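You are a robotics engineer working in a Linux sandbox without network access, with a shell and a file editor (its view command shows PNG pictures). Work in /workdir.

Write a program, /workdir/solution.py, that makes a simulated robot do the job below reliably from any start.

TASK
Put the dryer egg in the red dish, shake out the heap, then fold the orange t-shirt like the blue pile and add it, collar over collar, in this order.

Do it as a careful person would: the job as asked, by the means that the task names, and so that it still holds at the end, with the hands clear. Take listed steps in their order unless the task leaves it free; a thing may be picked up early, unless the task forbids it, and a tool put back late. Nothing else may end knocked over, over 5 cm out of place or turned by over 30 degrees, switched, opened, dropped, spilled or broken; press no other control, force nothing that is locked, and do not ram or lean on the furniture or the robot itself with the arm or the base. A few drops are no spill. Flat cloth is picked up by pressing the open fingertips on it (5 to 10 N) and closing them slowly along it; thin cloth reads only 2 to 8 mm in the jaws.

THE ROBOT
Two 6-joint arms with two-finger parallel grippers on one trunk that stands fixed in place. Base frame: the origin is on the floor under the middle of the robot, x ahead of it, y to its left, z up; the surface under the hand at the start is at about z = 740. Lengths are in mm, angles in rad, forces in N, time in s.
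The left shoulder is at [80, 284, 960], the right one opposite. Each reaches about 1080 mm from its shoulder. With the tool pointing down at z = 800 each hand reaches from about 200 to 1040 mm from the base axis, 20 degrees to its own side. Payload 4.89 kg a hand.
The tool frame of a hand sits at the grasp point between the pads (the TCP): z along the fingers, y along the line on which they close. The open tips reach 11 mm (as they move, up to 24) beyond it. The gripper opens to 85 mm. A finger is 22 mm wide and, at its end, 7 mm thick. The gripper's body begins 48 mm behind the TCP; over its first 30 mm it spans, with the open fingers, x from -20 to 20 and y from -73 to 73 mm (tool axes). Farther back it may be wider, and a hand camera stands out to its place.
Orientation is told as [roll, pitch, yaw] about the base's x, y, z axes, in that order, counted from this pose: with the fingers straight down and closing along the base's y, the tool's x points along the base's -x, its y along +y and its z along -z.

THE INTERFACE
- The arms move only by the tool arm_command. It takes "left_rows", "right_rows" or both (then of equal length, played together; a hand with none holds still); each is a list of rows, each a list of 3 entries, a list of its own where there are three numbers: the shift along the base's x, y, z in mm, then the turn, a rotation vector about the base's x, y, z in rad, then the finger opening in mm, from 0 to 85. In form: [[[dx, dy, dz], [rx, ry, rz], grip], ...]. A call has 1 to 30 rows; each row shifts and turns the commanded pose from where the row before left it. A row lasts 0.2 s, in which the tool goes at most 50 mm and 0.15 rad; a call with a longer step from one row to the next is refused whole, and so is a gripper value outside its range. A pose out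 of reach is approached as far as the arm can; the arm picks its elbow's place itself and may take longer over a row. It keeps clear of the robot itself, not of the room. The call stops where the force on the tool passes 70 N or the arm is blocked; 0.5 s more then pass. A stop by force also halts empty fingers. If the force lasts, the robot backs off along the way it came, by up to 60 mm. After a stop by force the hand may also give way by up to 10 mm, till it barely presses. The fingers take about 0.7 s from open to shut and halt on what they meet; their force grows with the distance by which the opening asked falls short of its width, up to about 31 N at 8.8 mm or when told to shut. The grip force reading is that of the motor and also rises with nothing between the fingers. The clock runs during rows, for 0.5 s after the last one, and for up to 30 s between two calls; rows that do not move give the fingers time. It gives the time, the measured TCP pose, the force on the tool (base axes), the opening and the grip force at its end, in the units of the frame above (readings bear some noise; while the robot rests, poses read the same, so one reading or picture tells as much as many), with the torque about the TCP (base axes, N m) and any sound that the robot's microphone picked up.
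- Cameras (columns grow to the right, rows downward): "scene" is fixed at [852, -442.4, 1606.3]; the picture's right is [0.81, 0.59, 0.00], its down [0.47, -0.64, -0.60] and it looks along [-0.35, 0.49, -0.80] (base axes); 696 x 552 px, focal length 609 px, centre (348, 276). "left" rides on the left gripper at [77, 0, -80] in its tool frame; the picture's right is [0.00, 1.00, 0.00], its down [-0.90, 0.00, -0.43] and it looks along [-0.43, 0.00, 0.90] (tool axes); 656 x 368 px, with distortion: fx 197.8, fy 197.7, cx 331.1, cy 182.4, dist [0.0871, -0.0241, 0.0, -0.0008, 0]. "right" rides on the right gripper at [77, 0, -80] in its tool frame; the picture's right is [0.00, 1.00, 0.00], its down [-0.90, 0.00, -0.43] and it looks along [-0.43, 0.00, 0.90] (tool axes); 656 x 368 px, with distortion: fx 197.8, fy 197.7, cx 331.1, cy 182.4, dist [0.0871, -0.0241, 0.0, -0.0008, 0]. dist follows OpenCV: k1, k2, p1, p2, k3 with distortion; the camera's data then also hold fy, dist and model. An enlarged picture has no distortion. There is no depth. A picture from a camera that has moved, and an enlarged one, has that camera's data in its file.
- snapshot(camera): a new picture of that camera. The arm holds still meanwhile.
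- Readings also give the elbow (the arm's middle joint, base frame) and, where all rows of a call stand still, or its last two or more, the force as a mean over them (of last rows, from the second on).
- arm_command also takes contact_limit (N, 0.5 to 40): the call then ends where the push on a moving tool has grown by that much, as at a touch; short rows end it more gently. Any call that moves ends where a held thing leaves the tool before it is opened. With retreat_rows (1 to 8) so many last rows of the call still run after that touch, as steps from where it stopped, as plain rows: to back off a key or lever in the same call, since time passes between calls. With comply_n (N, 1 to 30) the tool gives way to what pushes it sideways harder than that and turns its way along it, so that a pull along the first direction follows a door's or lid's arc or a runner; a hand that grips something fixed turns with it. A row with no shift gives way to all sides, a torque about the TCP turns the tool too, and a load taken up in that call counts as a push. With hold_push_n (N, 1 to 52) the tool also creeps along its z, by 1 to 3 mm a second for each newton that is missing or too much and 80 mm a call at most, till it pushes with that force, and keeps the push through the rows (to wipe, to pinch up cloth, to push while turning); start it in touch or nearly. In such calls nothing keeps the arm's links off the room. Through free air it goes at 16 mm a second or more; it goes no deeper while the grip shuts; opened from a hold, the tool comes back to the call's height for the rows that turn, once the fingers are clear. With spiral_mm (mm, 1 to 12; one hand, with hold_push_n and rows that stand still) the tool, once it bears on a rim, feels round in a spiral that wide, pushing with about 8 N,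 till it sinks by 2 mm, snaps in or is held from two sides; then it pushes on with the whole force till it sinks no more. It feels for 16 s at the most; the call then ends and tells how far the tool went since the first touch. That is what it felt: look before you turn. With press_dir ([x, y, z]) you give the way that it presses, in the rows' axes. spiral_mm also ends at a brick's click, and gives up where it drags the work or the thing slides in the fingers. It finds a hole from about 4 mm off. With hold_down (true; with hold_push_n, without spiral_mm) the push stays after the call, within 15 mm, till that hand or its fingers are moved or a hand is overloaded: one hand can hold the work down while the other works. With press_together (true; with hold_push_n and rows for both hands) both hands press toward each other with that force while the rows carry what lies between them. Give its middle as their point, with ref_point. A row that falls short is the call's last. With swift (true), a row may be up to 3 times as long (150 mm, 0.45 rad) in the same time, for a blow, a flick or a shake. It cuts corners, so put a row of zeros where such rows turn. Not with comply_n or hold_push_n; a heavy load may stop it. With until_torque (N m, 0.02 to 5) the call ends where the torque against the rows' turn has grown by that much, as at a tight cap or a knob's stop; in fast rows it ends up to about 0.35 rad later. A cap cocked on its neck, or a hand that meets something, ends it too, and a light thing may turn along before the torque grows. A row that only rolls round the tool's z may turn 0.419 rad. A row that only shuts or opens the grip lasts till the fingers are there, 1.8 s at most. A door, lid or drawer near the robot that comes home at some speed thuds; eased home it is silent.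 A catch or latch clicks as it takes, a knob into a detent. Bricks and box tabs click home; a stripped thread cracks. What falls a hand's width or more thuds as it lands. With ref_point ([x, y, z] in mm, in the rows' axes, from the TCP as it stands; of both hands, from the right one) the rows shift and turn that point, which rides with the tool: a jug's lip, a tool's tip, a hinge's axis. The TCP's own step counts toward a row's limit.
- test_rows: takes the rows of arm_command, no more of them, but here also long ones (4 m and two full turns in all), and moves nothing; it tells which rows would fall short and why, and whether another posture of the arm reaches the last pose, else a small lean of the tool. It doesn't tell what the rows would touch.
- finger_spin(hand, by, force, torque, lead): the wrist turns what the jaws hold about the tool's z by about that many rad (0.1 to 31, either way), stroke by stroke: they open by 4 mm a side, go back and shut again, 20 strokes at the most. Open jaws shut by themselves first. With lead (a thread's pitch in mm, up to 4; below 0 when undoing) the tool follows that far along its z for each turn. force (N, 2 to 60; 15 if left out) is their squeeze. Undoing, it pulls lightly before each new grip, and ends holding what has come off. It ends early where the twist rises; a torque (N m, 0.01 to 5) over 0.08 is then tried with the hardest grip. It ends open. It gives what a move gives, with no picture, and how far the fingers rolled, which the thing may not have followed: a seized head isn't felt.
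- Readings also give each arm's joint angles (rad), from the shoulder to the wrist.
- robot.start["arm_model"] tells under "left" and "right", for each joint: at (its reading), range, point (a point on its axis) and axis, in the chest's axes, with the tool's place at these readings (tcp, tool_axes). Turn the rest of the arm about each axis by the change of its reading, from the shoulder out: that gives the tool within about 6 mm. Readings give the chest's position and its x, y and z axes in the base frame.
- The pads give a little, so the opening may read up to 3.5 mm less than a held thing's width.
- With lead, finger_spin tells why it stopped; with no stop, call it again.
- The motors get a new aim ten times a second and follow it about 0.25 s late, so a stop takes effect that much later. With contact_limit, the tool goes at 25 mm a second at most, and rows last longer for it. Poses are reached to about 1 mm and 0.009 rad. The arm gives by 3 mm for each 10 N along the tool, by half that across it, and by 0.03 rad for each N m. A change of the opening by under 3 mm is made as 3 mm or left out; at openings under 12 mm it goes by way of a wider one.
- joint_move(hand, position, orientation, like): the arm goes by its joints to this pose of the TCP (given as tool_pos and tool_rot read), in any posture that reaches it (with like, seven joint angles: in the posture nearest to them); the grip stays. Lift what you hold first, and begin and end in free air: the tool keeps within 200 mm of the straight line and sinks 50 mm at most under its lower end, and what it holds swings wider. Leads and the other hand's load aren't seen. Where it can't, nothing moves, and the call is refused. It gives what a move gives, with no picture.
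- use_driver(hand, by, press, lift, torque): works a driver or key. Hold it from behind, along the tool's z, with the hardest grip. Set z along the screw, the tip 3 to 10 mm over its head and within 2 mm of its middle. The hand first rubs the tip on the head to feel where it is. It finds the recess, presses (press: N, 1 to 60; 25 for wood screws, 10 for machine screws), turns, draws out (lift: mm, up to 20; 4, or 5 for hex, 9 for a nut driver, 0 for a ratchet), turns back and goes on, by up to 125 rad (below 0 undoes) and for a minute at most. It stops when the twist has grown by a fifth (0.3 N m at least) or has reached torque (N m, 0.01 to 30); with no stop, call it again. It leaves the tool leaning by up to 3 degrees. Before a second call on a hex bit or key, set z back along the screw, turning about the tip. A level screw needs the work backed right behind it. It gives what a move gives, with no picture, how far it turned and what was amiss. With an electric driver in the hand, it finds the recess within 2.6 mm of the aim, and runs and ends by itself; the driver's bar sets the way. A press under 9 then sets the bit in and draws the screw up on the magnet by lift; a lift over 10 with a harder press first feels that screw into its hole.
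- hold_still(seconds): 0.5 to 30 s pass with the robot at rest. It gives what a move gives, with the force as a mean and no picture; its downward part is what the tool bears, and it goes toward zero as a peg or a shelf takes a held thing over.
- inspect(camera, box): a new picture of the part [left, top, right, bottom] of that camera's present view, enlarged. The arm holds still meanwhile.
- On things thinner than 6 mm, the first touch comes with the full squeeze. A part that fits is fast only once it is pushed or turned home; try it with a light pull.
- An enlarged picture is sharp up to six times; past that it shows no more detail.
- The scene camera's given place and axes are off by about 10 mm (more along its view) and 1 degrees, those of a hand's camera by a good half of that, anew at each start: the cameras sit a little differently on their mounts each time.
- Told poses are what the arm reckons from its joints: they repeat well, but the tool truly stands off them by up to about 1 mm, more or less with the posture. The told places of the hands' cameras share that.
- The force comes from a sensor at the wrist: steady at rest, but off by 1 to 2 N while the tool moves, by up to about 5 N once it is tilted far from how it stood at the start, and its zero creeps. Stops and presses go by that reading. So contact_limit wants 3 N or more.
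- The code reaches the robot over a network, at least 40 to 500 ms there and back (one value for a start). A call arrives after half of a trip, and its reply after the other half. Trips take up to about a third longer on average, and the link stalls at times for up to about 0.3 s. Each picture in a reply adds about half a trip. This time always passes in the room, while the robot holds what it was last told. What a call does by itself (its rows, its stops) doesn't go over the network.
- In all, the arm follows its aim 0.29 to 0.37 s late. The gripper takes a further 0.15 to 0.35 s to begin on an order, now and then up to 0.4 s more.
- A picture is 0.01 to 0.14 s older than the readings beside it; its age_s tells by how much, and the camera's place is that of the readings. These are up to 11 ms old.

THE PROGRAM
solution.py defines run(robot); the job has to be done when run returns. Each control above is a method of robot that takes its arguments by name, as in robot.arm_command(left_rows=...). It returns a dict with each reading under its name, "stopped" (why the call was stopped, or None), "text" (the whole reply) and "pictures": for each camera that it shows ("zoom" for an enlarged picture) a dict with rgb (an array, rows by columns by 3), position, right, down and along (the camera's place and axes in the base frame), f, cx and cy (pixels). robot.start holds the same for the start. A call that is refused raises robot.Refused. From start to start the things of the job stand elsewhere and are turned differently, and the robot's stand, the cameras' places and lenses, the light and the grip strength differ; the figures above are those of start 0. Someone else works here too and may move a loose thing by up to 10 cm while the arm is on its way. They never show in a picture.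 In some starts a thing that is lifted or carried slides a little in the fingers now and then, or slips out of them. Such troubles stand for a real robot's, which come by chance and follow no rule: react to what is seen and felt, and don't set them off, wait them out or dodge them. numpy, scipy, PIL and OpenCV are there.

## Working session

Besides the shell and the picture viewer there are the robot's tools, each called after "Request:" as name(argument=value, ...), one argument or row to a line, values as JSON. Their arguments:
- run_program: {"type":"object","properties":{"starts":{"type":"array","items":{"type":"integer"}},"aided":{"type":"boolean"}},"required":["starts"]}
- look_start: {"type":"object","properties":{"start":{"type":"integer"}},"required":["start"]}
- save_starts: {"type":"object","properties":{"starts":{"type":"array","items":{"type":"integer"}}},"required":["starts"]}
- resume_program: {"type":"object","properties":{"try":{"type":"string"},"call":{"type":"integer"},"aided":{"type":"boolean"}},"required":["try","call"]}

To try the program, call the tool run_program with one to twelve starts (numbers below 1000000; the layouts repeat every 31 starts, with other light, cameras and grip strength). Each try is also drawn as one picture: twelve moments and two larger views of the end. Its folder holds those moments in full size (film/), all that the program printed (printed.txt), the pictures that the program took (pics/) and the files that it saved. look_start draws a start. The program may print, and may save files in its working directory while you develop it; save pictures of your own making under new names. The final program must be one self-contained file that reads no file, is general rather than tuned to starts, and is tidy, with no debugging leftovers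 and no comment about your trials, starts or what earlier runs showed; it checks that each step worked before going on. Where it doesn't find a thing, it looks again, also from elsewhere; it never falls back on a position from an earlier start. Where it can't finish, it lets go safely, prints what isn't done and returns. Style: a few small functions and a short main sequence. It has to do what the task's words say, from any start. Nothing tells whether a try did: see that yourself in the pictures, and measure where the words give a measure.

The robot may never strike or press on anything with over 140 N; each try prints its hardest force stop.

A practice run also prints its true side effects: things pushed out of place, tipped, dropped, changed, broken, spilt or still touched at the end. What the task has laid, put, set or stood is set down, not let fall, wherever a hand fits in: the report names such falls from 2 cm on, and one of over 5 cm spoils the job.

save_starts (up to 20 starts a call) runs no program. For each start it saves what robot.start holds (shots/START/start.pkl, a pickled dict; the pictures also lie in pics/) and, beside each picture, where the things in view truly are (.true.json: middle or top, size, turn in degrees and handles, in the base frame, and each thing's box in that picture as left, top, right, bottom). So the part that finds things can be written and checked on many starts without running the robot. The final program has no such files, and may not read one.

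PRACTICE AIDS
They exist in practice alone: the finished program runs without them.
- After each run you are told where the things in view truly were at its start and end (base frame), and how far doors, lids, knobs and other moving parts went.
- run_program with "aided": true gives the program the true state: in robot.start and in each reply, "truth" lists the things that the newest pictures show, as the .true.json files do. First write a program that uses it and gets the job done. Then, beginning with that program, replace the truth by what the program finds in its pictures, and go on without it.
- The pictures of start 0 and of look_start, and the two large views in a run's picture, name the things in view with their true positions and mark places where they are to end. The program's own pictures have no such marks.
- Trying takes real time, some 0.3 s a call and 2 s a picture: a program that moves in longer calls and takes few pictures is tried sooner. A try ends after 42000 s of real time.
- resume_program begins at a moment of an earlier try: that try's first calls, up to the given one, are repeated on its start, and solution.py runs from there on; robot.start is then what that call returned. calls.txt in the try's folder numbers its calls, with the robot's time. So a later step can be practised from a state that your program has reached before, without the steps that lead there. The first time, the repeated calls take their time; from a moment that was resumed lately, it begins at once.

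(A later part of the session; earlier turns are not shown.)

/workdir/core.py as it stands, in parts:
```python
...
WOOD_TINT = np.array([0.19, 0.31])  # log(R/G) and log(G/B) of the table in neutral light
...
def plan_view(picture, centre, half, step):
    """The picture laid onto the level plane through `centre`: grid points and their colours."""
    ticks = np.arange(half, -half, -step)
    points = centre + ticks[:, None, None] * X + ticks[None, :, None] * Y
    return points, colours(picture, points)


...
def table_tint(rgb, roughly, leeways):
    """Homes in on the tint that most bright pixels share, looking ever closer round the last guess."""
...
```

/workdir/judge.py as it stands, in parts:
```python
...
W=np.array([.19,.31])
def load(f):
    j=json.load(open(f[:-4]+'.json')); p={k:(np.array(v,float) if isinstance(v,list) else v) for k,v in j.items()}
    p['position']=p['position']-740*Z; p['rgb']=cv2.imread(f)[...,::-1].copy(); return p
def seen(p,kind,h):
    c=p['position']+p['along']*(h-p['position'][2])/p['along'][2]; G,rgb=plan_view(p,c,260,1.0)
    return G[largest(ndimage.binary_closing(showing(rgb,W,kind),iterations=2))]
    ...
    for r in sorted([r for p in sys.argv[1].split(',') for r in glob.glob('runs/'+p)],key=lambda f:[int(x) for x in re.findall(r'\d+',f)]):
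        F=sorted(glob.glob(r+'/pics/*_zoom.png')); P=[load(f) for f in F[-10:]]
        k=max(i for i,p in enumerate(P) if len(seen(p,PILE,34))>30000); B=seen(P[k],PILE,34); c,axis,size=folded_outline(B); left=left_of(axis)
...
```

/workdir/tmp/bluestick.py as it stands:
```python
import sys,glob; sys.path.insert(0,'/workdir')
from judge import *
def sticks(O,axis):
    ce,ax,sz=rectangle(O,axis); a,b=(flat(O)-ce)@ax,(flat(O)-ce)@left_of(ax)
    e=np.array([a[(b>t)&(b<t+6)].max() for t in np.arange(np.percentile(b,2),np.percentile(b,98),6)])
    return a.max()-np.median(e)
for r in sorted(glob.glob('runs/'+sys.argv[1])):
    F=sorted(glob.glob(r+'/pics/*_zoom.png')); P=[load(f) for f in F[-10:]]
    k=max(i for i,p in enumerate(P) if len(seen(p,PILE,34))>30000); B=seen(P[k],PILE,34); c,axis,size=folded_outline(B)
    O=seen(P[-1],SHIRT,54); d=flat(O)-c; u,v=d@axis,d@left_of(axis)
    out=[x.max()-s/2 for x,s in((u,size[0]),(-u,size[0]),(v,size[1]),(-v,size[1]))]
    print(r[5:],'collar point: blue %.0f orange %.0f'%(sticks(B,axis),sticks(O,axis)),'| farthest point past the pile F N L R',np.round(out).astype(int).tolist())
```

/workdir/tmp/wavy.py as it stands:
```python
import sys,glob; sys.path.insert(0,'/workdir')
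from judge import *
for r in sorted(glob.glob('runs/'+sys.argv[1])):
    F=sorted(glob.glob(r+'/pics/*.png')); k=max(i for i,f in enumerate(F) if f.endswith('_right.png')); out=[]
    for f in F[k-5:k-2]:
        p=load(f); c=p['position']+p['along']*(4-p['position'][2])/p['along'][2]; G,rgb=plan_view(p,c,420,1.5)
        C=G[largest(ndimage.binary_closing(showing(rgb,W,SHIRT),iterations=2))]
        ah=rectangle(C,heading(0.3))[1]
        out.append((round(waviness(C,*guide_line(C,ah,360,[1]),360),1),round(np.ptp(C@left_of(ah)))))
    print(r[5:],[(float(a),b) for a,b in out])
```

Request:
run_program(
  starts=[645,646,647,648,649,650,651,653,654,655,656,657],
)

```text
start 645: the program ran to its end; ended at 421 s after 206 calls; force stops 0; side effects: none; picture: runs/095_start645/film.png
truly, at the start (base frame, mm): dryer egg middle [619.0, -229.0, 761.0], turned 175.0 degrees; egg dish top [583.0, -400.0, 745.0], turned -88.0 degrees; orange t-shirt middle [704.0, 238.0, 770.0], its own corners (two of the hem, then the upper outer ends) [[670.0, 239.0, 748.0], [692.0, 224.0, 741.0], [726.0, 137.0, 741.0], [716.0, 341.0, 742.0]], the middle of its top edge [751.0, 238.0, 742.0], 21% lying open; red dish middle [583.0, -400.0, 755.0], turned -88.0 degrees; folded blue t-shirt middle [804.0, -417.0, 771.0], turned -88.0 degrees; folded blue t-shirt middle [802.0, -413.0, 750.0], turned -91.0 degrees
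truly, at the end (base frame, mm): dryer egg middle [575.0, -402.0, 766.0], turned -140.0 degrees; egg dish top [583.0, -400.0, 745.0], turned -88.0 degrees; orange t-shirt middle [791.0, -408.0, 798.0], its own corners (two of the hem, then the upper outer ends) [[883.0, -379.0, 803.0], [881.0, -411.0, 795.0], [791.0, -368.0, 795.0], [829.0, -378.0, 802.0]], the middle of its top edge [894.0, -402.0, 801.0], 22% lying open; red dish middle [583.0, -400.0, 755.0], turned -88.0 degrees
spread: the collar is pleated or tucked under
fold_in_half: the fingers do not grip firmly

start 646: the program ran to its end; ended at 268 s after 142 calls; force stops 0; side effects: none; picture: runs/095_start646/film.png
truly, at the start (base frame, mm): dryer egg middle [403.0, -102.0, 761.0], turned 134.0 degrees; egg dish top [391.0, -281.0, 745.0], turned -96.0 degrees; orange t-shirt middle [511.0, 288.0, 770.0], its own corners (two of the hem, then the upper outer ends) [[478.0, 290.0, 748.0], [498.0, 274.0, 741.0], [530.0, 186.0, 741.0], [526.0, 391.0, 742.0]], the middle of its top edge [558.0, 286.0, 742.0], 21% lying open; folded blue t-shirt middle [628.0, -320.0, 771.0], turned -111.0 degrees; folded blue t-shirt middle [626.0, -313.0, 750.0], turned -114.0 degrees; red dish middle [391.0, -281.0, 755.0], turned -96.0 degrees
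truly, at the end (base frame, mm): dryer egg middle [391.0, -280.0, 766.0], turned 120.0 degrees; egg dish top [391.0, -281.0, 745.0], turned -96.0 degrees; orange t-shirt middle [615.0, -320.0, 795.0], its own corners (two of the hem, then the upper outer ends) [[710.0, -325.0, 794.0], [698.0, -385.0, 790.0], [594.0, -332.0, 787.0], [614.0, -386.0, 798.0]], the middle of its top edge [712.0, -357.0, 785.0], 26% lying open; red dish middle [391.0, -281.0, 755.0], turned -96.0 degrees

start 647: the program ran to its end; ended at 273 s after 139 calls; force stops 0; side effects: none; picture: runs/095_start647/film.png
truly, at the start (base frame, mm): dryer egg middle [587.0, -36.0, 761.0], turned -178.0 degrees; egg dish top [585.0, -213.0, 745.0], turned -92.0 degrees; orange t-shirt middle [719.0, 433.0, 770.0], its own corners (two of the hem, then the upper outer ends) [[686.0, 427.0, 748.0], [710.0, 416.0, 741.0], [763.0, 339.0, 741.0], [707.0, 536.0, 742.0]], the middle of its top edge [765.0, 443.0, 742.0], 21% lying open; red dish middle [585.0, -213.0, 755.0], turned -92.0 degrees; folded blue t-shirt middle [818.0, -212.0, 771.0], turned -87.0 degrees; folded blue t-shirt middle [817.0, -207.0, 750.0], turned -90.0 degrees
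truly, at the end (base frame, mm): dryer egg middle [577.0, -213.0, 766.0], turned -145.0 degrees; egg dish top [585.0, -213.0, 745.0], turned -92.0 degrees; orange t-shirt middle [804.0, -216.0, 797.0], its own corners (two of the hem, then the upper outer ends) [[905.0, -186.0, 793.0], [884.0, -212.0, 791.0], [822.0, -174.0, 790.0], [808.0, -261.0, 794.0]], the middle of its top edge [905.0, -206.0, 790.0], 23% lying open

start 648: the program ran to its end; ended at 273 s after 146 calls; force stops 0; side effects: none; picture: runs/095_start648/film.png
truly, at the start (base frame, mm): dryer egg middle [415.0, -158.0, 761.0], turned 169.0 degrees; egg dish top [420.0, -324.0, 745.0], turned -92.0 degrees; orange t-shirt middle [657.0, 320.0, 771.0], its own corners (two of the hem, then the upper outer ends) [[630.0, 299.0, 748.0], [657.0, 300.0, 741.0], [739.0, 255.0, 741.0], [602.0, 407.0, 742.0]], the middle of its top edge [694.0, 349.0, 742.0], 21% lying open; folded blue t-shirt middle [665.0, -289.0, 771.0], turned -78.0 degrees; folded blue t-shirt middle [664.0, -280.0, 750.0], turned -81.0 degrees; red dish middle [420.0, -324.0, 755.0], turned -92.0 degrees
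truly, at the end (base frame, mm): dryer egg middle [422.0, -322.0, 766.0], turned 126.0 degrees; egg dish top [420.0, -324.0, 745.0], turned -92.0 degrees; orange t-shirt middle [651.0, -297.0, 795.0], its own corners (two of the hem, then the upper outer ends) [[735.0, -241.0, 791.0], [734.0, -294.0, 793.0], [656.0, -245.0, 791.0], [670.0, -336.0, 797.0]], the middle of its top edge [758.0, -280.0, 783.0], 25% lying open; red dish middle [420.0, -324.0, 755.0], turned -92.0 degrees

start 649: the program ran to its end; ended at 317 s after 143 calls; force stops 0; side effects: none; picture: runs/095_start649/film.png
truly, at the start (base frame, mm): dryer egg middle [529.0, -158.0, 761.0], turned -180.0 degrees; egg dish top [520.0, -380.0, 745.0], turned -92.0 degrees; orange t-shirt middle [734.0, 335.0, 771.0], its own corners (two of the hem, then the upper outer ends) [[710.0, 311.0, 748.0], [736.0, 316.0, 741.0], [823.0, 279.0, 741.0], [669.0, 415.0, 742.0]], the middle of its top edge [768.0, 368.0, 742.0], 21% lying open; red dish middle [520.0, -380.0, 755.0], turned -92.0 degrees; folded blue t-shirt middle [759.0, -339.0, 771.0], turned -102.0 degrees; folded blue t-shirt middle [757.0, -339.0, 750.0], turned -105.0 degrees
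truly, at the end (base frame, mm): dryer egg middle [520.0, -377.0, 766.0], turned -145.0 degrees; egg dish top [520.0, -380.0, 745.0], turned -92.0 degrees; orange t-shirt middle [748.0, -339.0, 796.0], its own corners (two of the hem, then the upper outer ends) [[848.0, -333.0, 791.0], [829.0, -356.0, 791.0], [791.0, -301.0, 790.0], [752.0, -378.0, 794.0]], the middle of its top edge [852.0, -354.0, 785.0], 24% lying open; red dish middle [520.0, -380.0, 755.0], turned -92.0 degrees

start 650: the program ran to its end; ended at 286 s after 144 calls; force stops 0; side effects: none; picture: runs/095_start650/film.png
truly, at the start (base frame, mm): dryer egg middle [562.0, -223.0, 761.0], turned 135.0 degrees; egg dish top [587.0, -420.0, 745.0], turned -96.0 degrees; orange t-shirt middle [807.0, 209.0, 770.0], its own corners (two of the hem, then the upper outer ends) [[773.0, 204.0, 748.0], [797.0, 193.0, 741.0], [846.0, 113.0, 741.0], [801.0, 312.0, 742.0]], the middle of its top edge [853.0, 217.0, 742.0], 21% lying open; red dish middle [587.0, -420.0, 755.0], turned -96.0 degrees; folded blue t-shirt middle [806.0, -416.0, 771.0], turned -77.0 degrees; folded blue t-shirt middle [805.0, -407.0, 750.0], turned -79.0 degrees
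truly, at the end (base frame, mm): dryer egg middle [589.0, -416.0, 766.0], turned 118.0 degrees; egg dish top [587.0, -420.0, 745.0], turned -96.0 degrees; orange t-shirt middle [793.0, -422.0, 796.0], its own corners (two of the hem, then the upper outer ends) [[874.0, -362.0, 798.0], [884.0, -416.0, 790.0], [793.0, -358.0, 791.0], [828.0, -482.0, 798.0]], the middle of its top edge [890.0, -400.0, 786.0], 24% lying open; red dish middle [587.0, -420.0, 755.0], turned -96.0 degrees

start 651: the program ran to its end; ended at 326 s after 149 calls; force stops 0; side effects: none; picture: runs/095_start651/film.png
truly, at the start (base frame, mm): dryer egg middle [572.0, -144.0, 761.0], turned 155.0 degrees; egg dish top [585.0, -289.0, 745.0], turned -80.0 degrees; orange t-shirt middle [723.0, 395.0, 771.0], its own corners (two of the hem, then the upper outer ends) [[697.0, 374.0, 748.0], [723.0, 375.0, 741.0], [805.0, 330.0, 741.0], [667.0, 481.0, 742.0]], the middle of its top edge [760.0, 424.0, 742.0], 21% lying open; red dish middle [585.0, -289.0, 755.0], turned -80.0 degrees; folded blue t-shirt middle [796.0, -290.0, 771.0], turned -88.0 degrees; folded blue t-shirt middle [794.0, -286.0, 750.0], turned -90.0 degrees
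truly, at the end (base frame, mm): dryer egg middle [589.0, -288.0, 766.0], turned 140.0 degrees; egg dish top [585.0, -289.0, 745.0], turned -80.0 degrees; orange t-shirt middle [786.0, -292.0, 796.0], its own corners (two of the hem, then the upper outer ends) [[881.0, -269.0, 790.0], [871.0, -297.0, 791.0], [808.0, -238.0, 790.0], [789.0, -314.0, 795.0]], the middle of its top edge [888.0, -284.0, 787.0], 24% lying open

start 653: the program ran to its end; ended at 326 s after 142 calls; force stops 0; side effects: none; picture: runs/095_start653/film.png
truly, at the start (base frame, mm): dryer egg middle [475.0, -164.0, 761.0], turned 154.0 degrees; egg dish top [445.0, -354.0, 745.0], turned -97.0 degrees; orange t-shirt middle [584.0, 329.0, 770.0], its own corners (two of the hem, then the upper outer ends) [[550.0, 329.0, 748.0], [572.0, 314.0, 741.0], [610.0, 228.0, 741.0], [593.0, 433.0, 742.0]], the middle of its top edge [631.0, 331.0, 742.0], 21% lying open; red dish middle [445.0, -354.0, 755.0], turned -97.0 degrees; folded blue t-shirt middle [666.0, -384.0, 771.0], turned -81.0 degrees; folded blue t-shirt middle [666.0, -375.0, 750.0], turned -83.0 degrees
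truly, at the end (base frame, mm): dryer egg middle [450.0, -355.0, 766.0], turned 122.0 degrees; egg dish top [445.0, -354.0, 745.0], turned -97.0 degrees; orange t-shirt middle [650.0, -381.0, 797.0], its own corners (two of the hem, then the upper outer ends) [[744.0, -328.0, 795.0], [733.0, -386.0, 790.0], [653.0, -322.0, 790.0], [675.0, -419.0, 794.0]], the middle of its top edge [749.0, -364.0, 791.0], 24% lying open; red dish middle [445.0, -354.0, 755.0], turned -97.0 degrees

start 654: the program ran to its end; ended at 295 s after 147 calls; force stops 0; side effects: none; picture: runs/095_start654/film.png
truly, at the start (base frame, mm): dryer egg middle [341.0, -550.0, 761.0], turned 143.0 degrees; egg dish top [319.0, -754.0, 745.0], turned -91.0 degrees; orange t-shirt middle [510.0, -157.0, 771.0], its own corners (two of the hem, then the upper outer ends) [[482.0, -175.0, 748.0], [508.0, -176.0, 741.0], [586.0, -228.0, 741.0], [462.0, -66.0, 742.0]], the middle of its top edge [549.0, -131.0, 742.0], 21% lying open; red dish middle [319.0, -754.0, 755.0], turned -91.0 degrees; folded blue t-shirt middle [551.0, -780.0, 771.0], turned -92.0 degrees; folded blue t-shirt middle [549.0, -779.0, 750.0], turned -95.0 degrees
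truly, at the end (base frame, mm): dryer egg middle [321.0, -753.0, 766.0], turned 121.0 degrees; egg dish top [319.0, -754.0, 745.0], turned -91.0 degrees; orange t-shirt middle [537.0, -769.0, 797.0], its own corners (two of the hem, then the upper outer ends) [[650.0, -750.0, 800.0], [636.0, -810.0, 786.0], [518.0, -723.0, 790.0], [545.0, -815.0, 794.0]], the middle of its top edge [633.0, -776.0, 796.0], 24% lying open; red dish middle [319.0, -754.0, 755.0], turned -91.0 degrees; folded blue t-shirt middle [551.0, -780.0, 771.0], turned -92.0 degrees; folded blue t-shirt middle [549.0, -779.0, 750.0], turned -95.0 degrees

start 655: the program ran to its end; ended at 271 s after 144 calls; force stops 0; side effects: none; picture: runs/095_start655/film.png
truly, at the start (base frame, mm): dryer egg middle [304.0, -554.0, 761.0], turned 175.0 degrees; egg dish top [281.0, -708.0, 745.0], turned -93.0 degrees; orange t-shirt middle [483.0, -94.0, 770.0], its own corners (two of the hem, then the upper outer ends) [[451.0, -106.0, 748.0], [477.0, -112.0, 741.0], [542.0, -179.0, 741.0], [454.0, 6.0, 742.0]], the middle of its top edge [526.0, -76.0, 742.0], 22% lying open; red dish middle [281.0, -708.0, 755.0], turned -93.0 degrees
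truly, at the end (base frame, mm): dryer egg middle [278.0, -704.0, 766.0], turned -151.0 degrees; egg dish top [281.0, -708.0, 745.0], turned -93.0 degrees; orange t-shirt middle [511.0, -719.0, 795.0], its own corners (two of the hem, then the upper outer ends) [[624.0, -727.0, 795.0], [595.0, -765.0, 793.0], [543.0, -664.0, 790.0], [501.0, -755.0, 794.0]], the middle of its top edge [603.0, -739.0, 789.0], 25% lying open; red dish middle [281.0, -708.0, 755.0], turned -93.0 degrees; folded blue t-shirt middle [521.0, -728.0, 771.0], turned -109.0 degrees; folded blue t-shirt middle [519.0, -722.0, 750.0], turned -112.0 degrees

start 656: the program ran to its end; ended at 267 s after 142 calls; force stops 0; side effects: none; picture: runs/095_start656/film.png
truly, at the start (base frame, mm): dryer egg middle [609.0, -81.0, 761.0], turned 166.0 degrees; egg dish top [583.0, -245.0, 745.0], turned -79.0 degrees; orange t-shirt middle [683.0, 394.0, 771.0], its own corners (two of the hem, then the upper outer ends) [[654.0, 378.0, 748.0], [680.0, 375.0, 741.0], [755.0, 319.0, 741.0], [640.0, 489.0, 742.0]], the middle of its top edge [724.0, 418.0, 742.0], 21% lying open; red dish middle [583.0, -245.0, 755.0], turned -79.0 degrees; folded blue t-shirt middle [797.0, -241.0, 771.0], turned -90.0 degrees; folded blue t-shirt middle [795.0, -239.0, 750.0], turned -92.0 degrees
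truly, at the end (base frame, mm): dryer egg middle [586.0, -244.0, 766.0], turned 138.0 degrees; egg dish top [583.0, -245.0, 745.0], turned -79.0 degrees; orange t-shirt middle [783.0, -244.0, 797.0], its own corners (two of the hem, then the upper outer ends) [[889.0, -220.0, 791.0], [872.0, -242.0, 795.0], [818.0, -178.0, 792.0], [791.0, -288.0, 796.0]], the middle of its top edge [886.0, -240.0, 793.0], 23% lying open

start 657: the program ran to its end; ended at 343 s after 147 calls; force stops 0; side effects: none; picture: runs/095_start657/film.png
truly, at the start (base frame, mm): dryer egg middle [611.0, -150.0, 761.0], turned -177.0 degrees; egg dish top [585.0, -338.0, 745.0], turned -80.0 degrees; orange t-shirt middle [802.0, 353.0, 770.0], its own corners (two of the hem, then the upper outer ends) [[768.0, 348.0, 748.0], [792.0, 336.0, 741.0], [842.0, 257.0, 741.0], [794.0, 456.0, 742.0]], the middle of its top edge [848.0, 361.0, 742.0], 21% lying open; red dish middle [585.0, -338.0, 755.0], turned -80.0 degrees; folded blue t-shirt middle [819.0, -314.0, 771.0], turned -101.0 degrees; folded blue t-shirt middle [818.0, -314.0, 750.0], turned -103.0 degrees
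truly, at the end (base frame, mm): dryer egg middle [579.0, -336.0, 766.0], turned -137.0 degrees; egg dish top [585.0, -338.0, 745.0], turned -80.0 degrees; orange t-shirt middle [812.0, -311.0, 797.0], its own corners (two of the hem, then the upper outer ends) [[912.0, -314.0, 791.0], [887.0, -342.0, 797.0], [846.0, -285.0, 790.0], [811.0, -352.0, 794.0]], the middle of its top edge [914.0, -332.0, 786.0], 24% lying open
```

```bash
cd /workdir && python tmp/wavy.py '095_*'; python judge.py '095_*' 300 6 b; python tmp/bluestick.py '095_*'
```

```text
095_start645 [(2.9, 299), (2.9, 162), (2.8, 162)]
095_start646 [(3.9, 301), (2.9, 300), (3.0, 300)]
095_start647 [(2.2, 306), (2.3, 306), (2.5, 306)]
095_start648 [(2.4, 323), (2.9, 324), (2.6, 323)]
095_start649 [(2.6, 318), (2.6, 318), (2.5, 318)]
095_start645 pile 219x177 -3x-14 +1d fill 0.88 F-3 N-7 L-4 R-14 stick [12, 3, 7, 1] spread: the collar is pleated or tucked under
fold_in_half: the fingers do not grip firmly
095_start646 pile 219x178 -3x+4 +1d fill 0.92 F-8 N-3 L-3 R+4 stick [9, 3, 2, 1] 
095_start647 pile 215x175 -13x-3 +2d fill 0.89 F-9 N-6 L-9 R+0 stick [7, 2, 2, 8] 
095_start648 pile 222x181 -7x+3 +1d fill 0.92 F-11 N-1 L-3 R+3 stick [8, 1, 1, 4] 
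095_start649 pile 220x179 +2x-5 -3d fill 0.89 F-4 N-4 L-7 R+1 stick [10, 3, 2, 3] 
095_start645 collar point: blue 9 orange 13 | farthest point past the pile F N L R [4, -5, -2, -13]
095_start646 collar point: blue 9 orange 9 | farthest point past the pile F N L R [-2, 0, -2, 5]
095_start647 collar point: blue 9 orange 7 | farthest point past the pile F N L R [-5, -4, -7, 2]
095_start648 collar point: blue 9 orange 8 | farthest point past the pile F N L R [-7, 1, -1, 5]
095_start649 collar point: blue 9 orange 9 | farthest point past the pile F N L R [1, -2, -6, 4]Traceback (most recent call last):
  File "/workdir/tmp/wavy.py", line 8, in <module>
    ah=rectangle(C,heading(0.3))[1]
       ~~~~~~~~~^^^^^^^^^^^^^^^^
  File "/workdir/core.py", line 242, in rectangle
    return np.array([*centre, 0]), axis, (np.ptp(points @ axis), np.ptp(points @ left_of(axis)))
                                          ~~~~~~^^^^^^^^^^^^^^^
    return _methods._ptp(a, axis=axis, out=out, **kwargs)
           ~~~~~~~~~~~~~^^^^^^^^^^^^^^^^^^^^^^^^^^^^^^^^^
    umr_maximum(a, axis, None, out, keepdims),
    ~~~~~~~~~~~^^^^^^^^^^^^^^^^^^^^^^^^^^^^^^
ValueError: zero-size array to reduction operation maximum which has no identity
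Traceback (most recent call last):
  File "/workdir/judge.py", line 20, in <module>
    out=[np.percentile(x,99.8)-s/2 for x,s in((u,size[0]),(-u,size[0]),(v,size[1]),(-v,size[1]))]
         ~~~~~~~~~~~~~^^^^^^^^
IndexError: index -1 is out of bounds for axis 0 with size 0
Traceback (most recent call last):
  File "/workdir/tmp/bluestick.py", line 11, in <module>
    out=[x.max()-s/2 for x,s in((u,size[0]),(-u,size[0]),(v,size[1]),(-v,size[1]))]
         ~~~~~^^
ValueError: zero-size array to reduction operation maximum which has no identity
```

View /workdir/tmp/v.png

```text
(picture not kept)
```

```bash
cd /workdir && python - <<'E'
s=open('judge.py').read()
s=s.replace('''def seen(p,kind,h):''','''def tune(r):
    f=sorted(glob.glob(r+'/pics/*_right.png'))[1]
    W[:]=table_tint(plan_view(load(f),750*X,1100,5)[1],WOOD_TINT,np.geomspace(.25,.04,8))
def seen(p,kind,h):''')
s=s.replace("        F=sorted(glob.glob(r+'/pics/*_zoom.png')); P=","        tune(r); F=sorted(glob.glob(r+'/pics/*_zoom.png')); P=")
open('judge.py','w').write(s)
for f in ('tmp/wavy.py','tmp/bluestick.py'):
    s=open(f).read(); assert s.count("F=sorted(")==1; open(f,'w').write(s.replace("F=sorted(","tune(r); F=sorted("))
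E
python tmp/wavy.py '095_*'; python judge.py '095_*' 300 6 b; python tmp/bluestick.py '095_*'
```

```text
095_start645 [(2.9, 299), (2.8, 162), (2.9, 162)]
095_start646 [(3.9, 301), (2.9, 300), (3.0, 300)]
095_start647 [(2.4, 306), (2.4, 306), (2.5, 306)]
095_start648 [(2.9, 323), (2.8, 324), (2.5, 324)]
095_start649 [(2.7, 318), (2.5, 318), (2.6, 318)]
095_start650 [(2.0, 330), (2.1, 331), (2.5, 331)]
095_start651 [(2.5, 327), (2.2, 327), (2.3, 327)]
095_start653 [(1.7, 320), (2.0, 319), (1.8, 319)]
095_start654 [(2.4, 322), (2.4, 323), (2.2, 323)]
095_start655 [(1.8, 324), (1.6, 323), (1.9, 324)]
095_start656 [(2.4, 319), (2.1, 320), (2.3, 319)]
095_start657 [(1.6, 320), (1.8, 320), (1.6, 320)]
095_start645 pile 219x177 -3x-14 +1d fill 0.88 F-3 N-7 L-4 R-14 stick [12, 3, 7, 1] spread: the collar is pleated or tucked under
fold_in_half: the fingers do not grip firmly
095_start646 pile 219x178 -3x+4 +1d fill 0.92 F-8 N-2 L-3 R+4 stick [9, 3, 2, 1] 
095_start647 pile 215x175 -13x-2 +2d fill 0.89 F-9 N-6 L-9 R+0 stick [7, 2, 2, 8] 
095_start648 pile 222x181 -6x+3 +1d fill 0.92 F-11 N-1 L-3 R+3 stick [9, 1, 1, 3] 
095_start649 pile 220x179 +1x-4 -2d fill 0.89 F-4 N-4 L-7 R+1 stick [8, 3, 1, 5] 
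095_start650 pile 225x183 -9x+2 +3d fill 0.90 F-12 N-1 L-2 R+2 stick [12, 2, 1, 3] 
095_start651 pile 220x179 -6x-1 +0d fill 0.90 F-3 N-8 L-4 R-0 stick [9, 2, 2, 4] 
095_start653 pile 217x175 -7x-4 +3d fill 0.90 F-7 N-2 L+5 R-9 stick [12, 3, 4, 1] 
095_start654 pile 218x178 -12x+7 -2d fill 0.88 F-7 N-9 L+11 R-7 stick [4, 4, 2, 3] 
095_start655 pile 224x182 -6x+4 +1d fill 0.91 F-5 N-8 L+2 R-4 stick [7, 1, 2, 5] 
095_start656 pile 212x172 -11x-6 -1d fill 0.91 F-9 N-9 L-5 R-2 stick [10, 2, 2, 1] 
095_start657 pile 217x177 -10x+3 -4d fill 0.90 F-1 N-15 L+2 R+4 stick [7, 2, 2, 4] 
095_start645 collar point: blue 9 orange 12 | farthest point past the pile F N L R [4, -5, -2, -13]
095_start646 collar point: blue 9 orange 9 | farthest point past the pile F N L R [-2, 0, -2, 5]
095_start647 collar point: blue 9 orange 7 | farthest point past the pile F N L R [-5, -4, -7, 3]
095_start648 collar point: blue 9 orange 8 | farthest point past the pile F N L R [-6, 1, -1, 5]
095_start649 collar point: blue 9 orange 9 | farthest point past the pile F N L R [1, -2, -6, 4]
095_start650 collar point: blue 9 orange 12 | farthest point past the pile F N L R [-6, 1, 0, 4]
095_start651 collar point: blue 8 orange 11 | farthest point past the pile F N L R [2, -7, -3, 2]
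095_start653 collar point: blue 9 orange 12 | farthest point past the pile F N L R [-1, -1, 6, -6]
095_start654 collar point: blue 9 orange 5 | farthest point past the pile F N L R [-5, -7, 12, -4]
095_start655 collar point: blue 9 orange 8 | farthest point past the pile F N L R [2, -7, 5, -1]
095_start656 collar point: blue 8 orange 10 | farthest point past the pile F N L R [-3, -8, -4, -1]
095_start657 collar point: blue 9 orange 9 | farthest point past the pile F N L R [4, -13, 3, 7]
```

View /workdir/tmp/v.png

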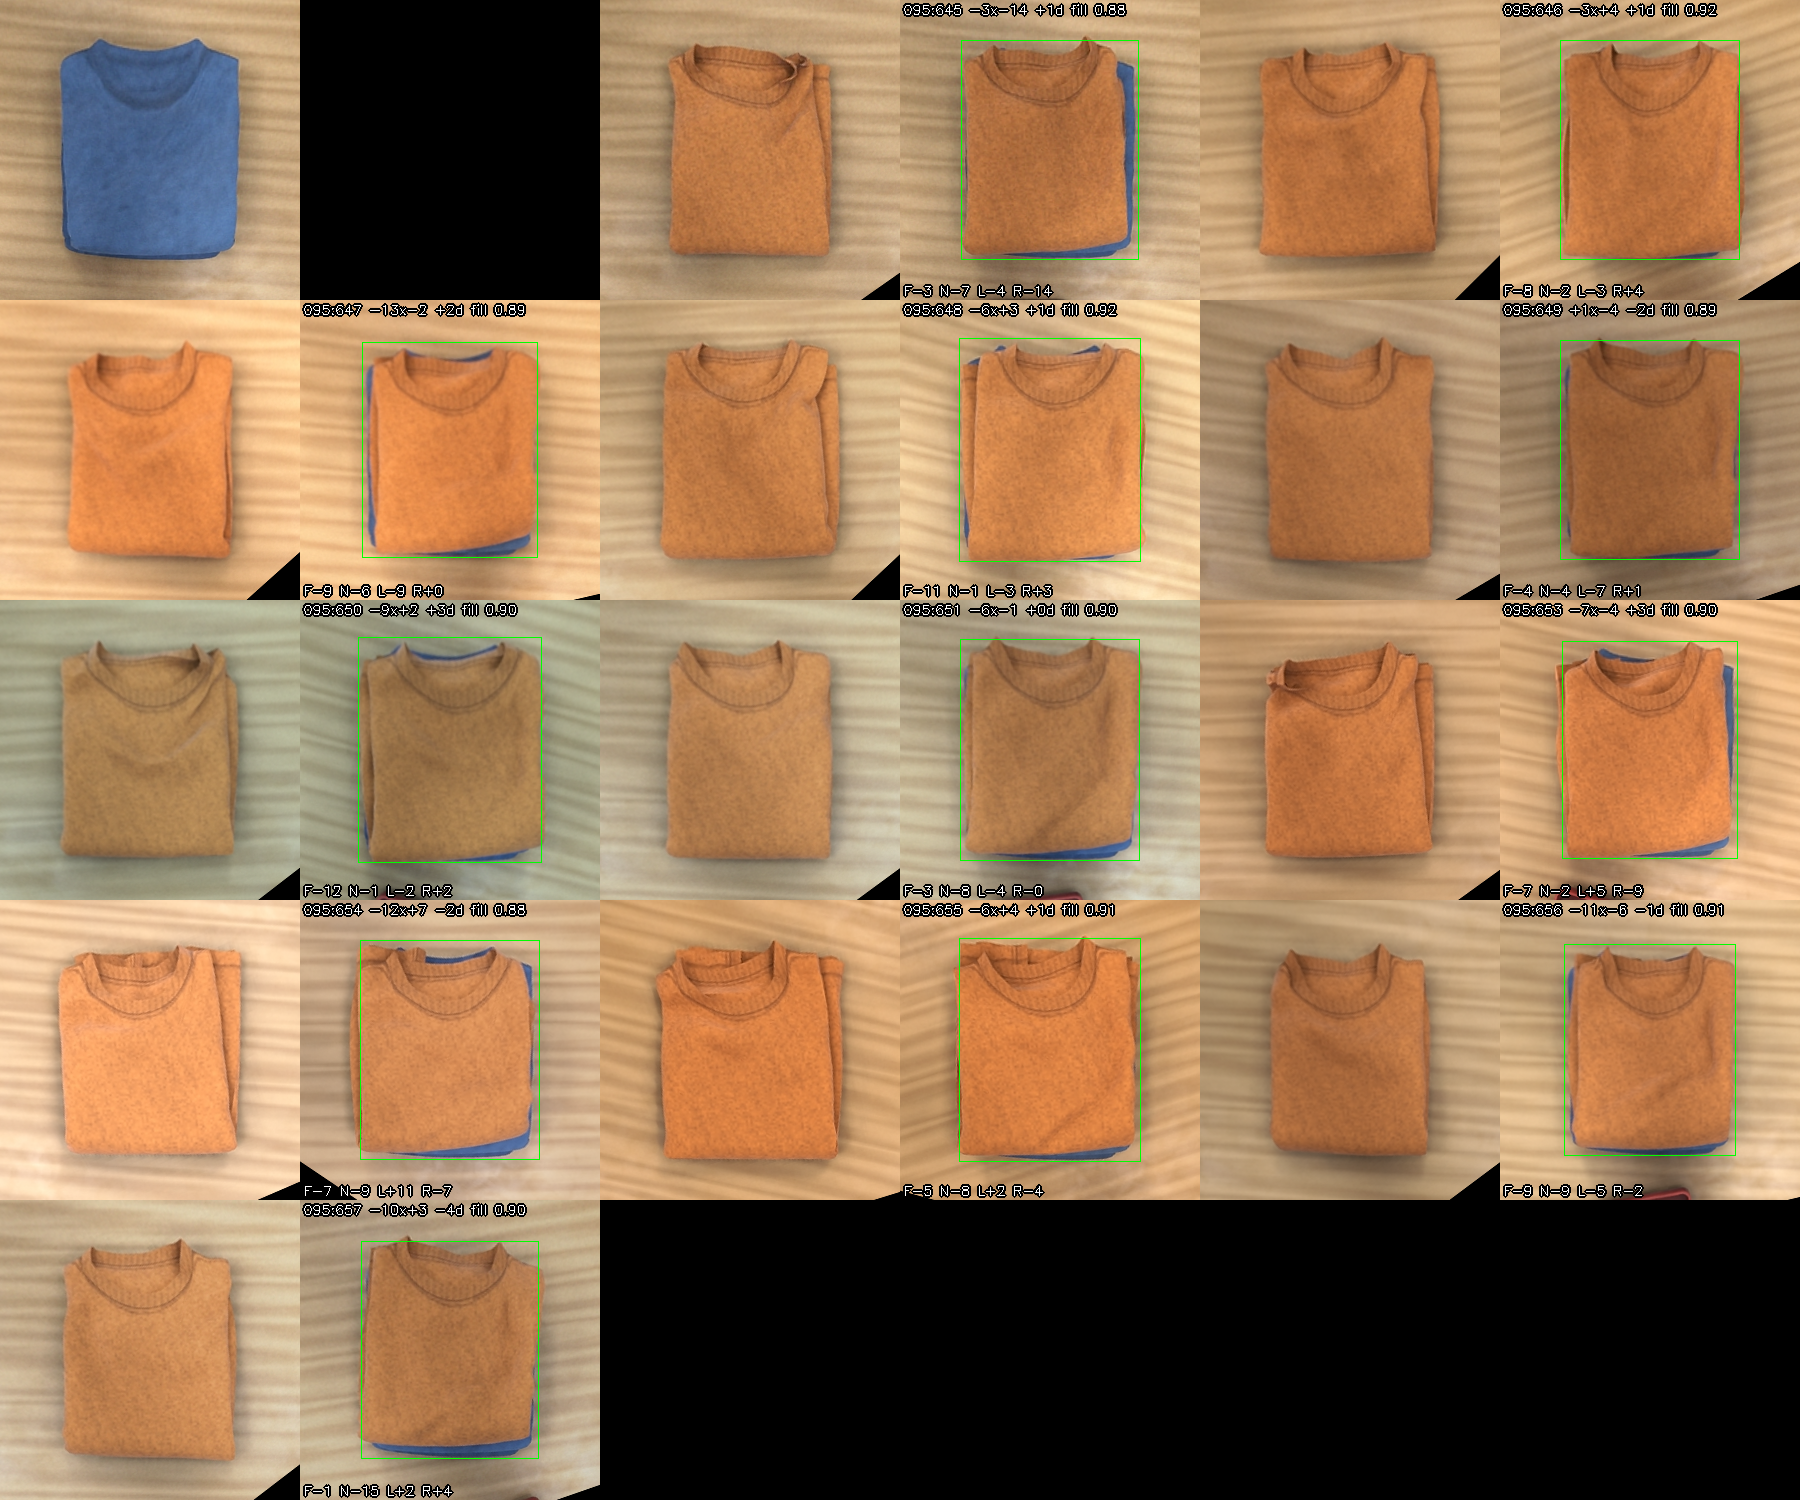

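```bash
cd /workdir && cmp solution.py runs/095_start657/solution.py && cmp solution.py core.py && echo "same as the tested file"; grep -nE "open\(|truth|imread|imwrite|pickle|print\(" solution.py
```

```text
same as the tested file
528:                print(f"{step.__name__}: {trouble}")
951:            print("Not done:", "; ".join(name for name, _ in JOB[done:]))
```

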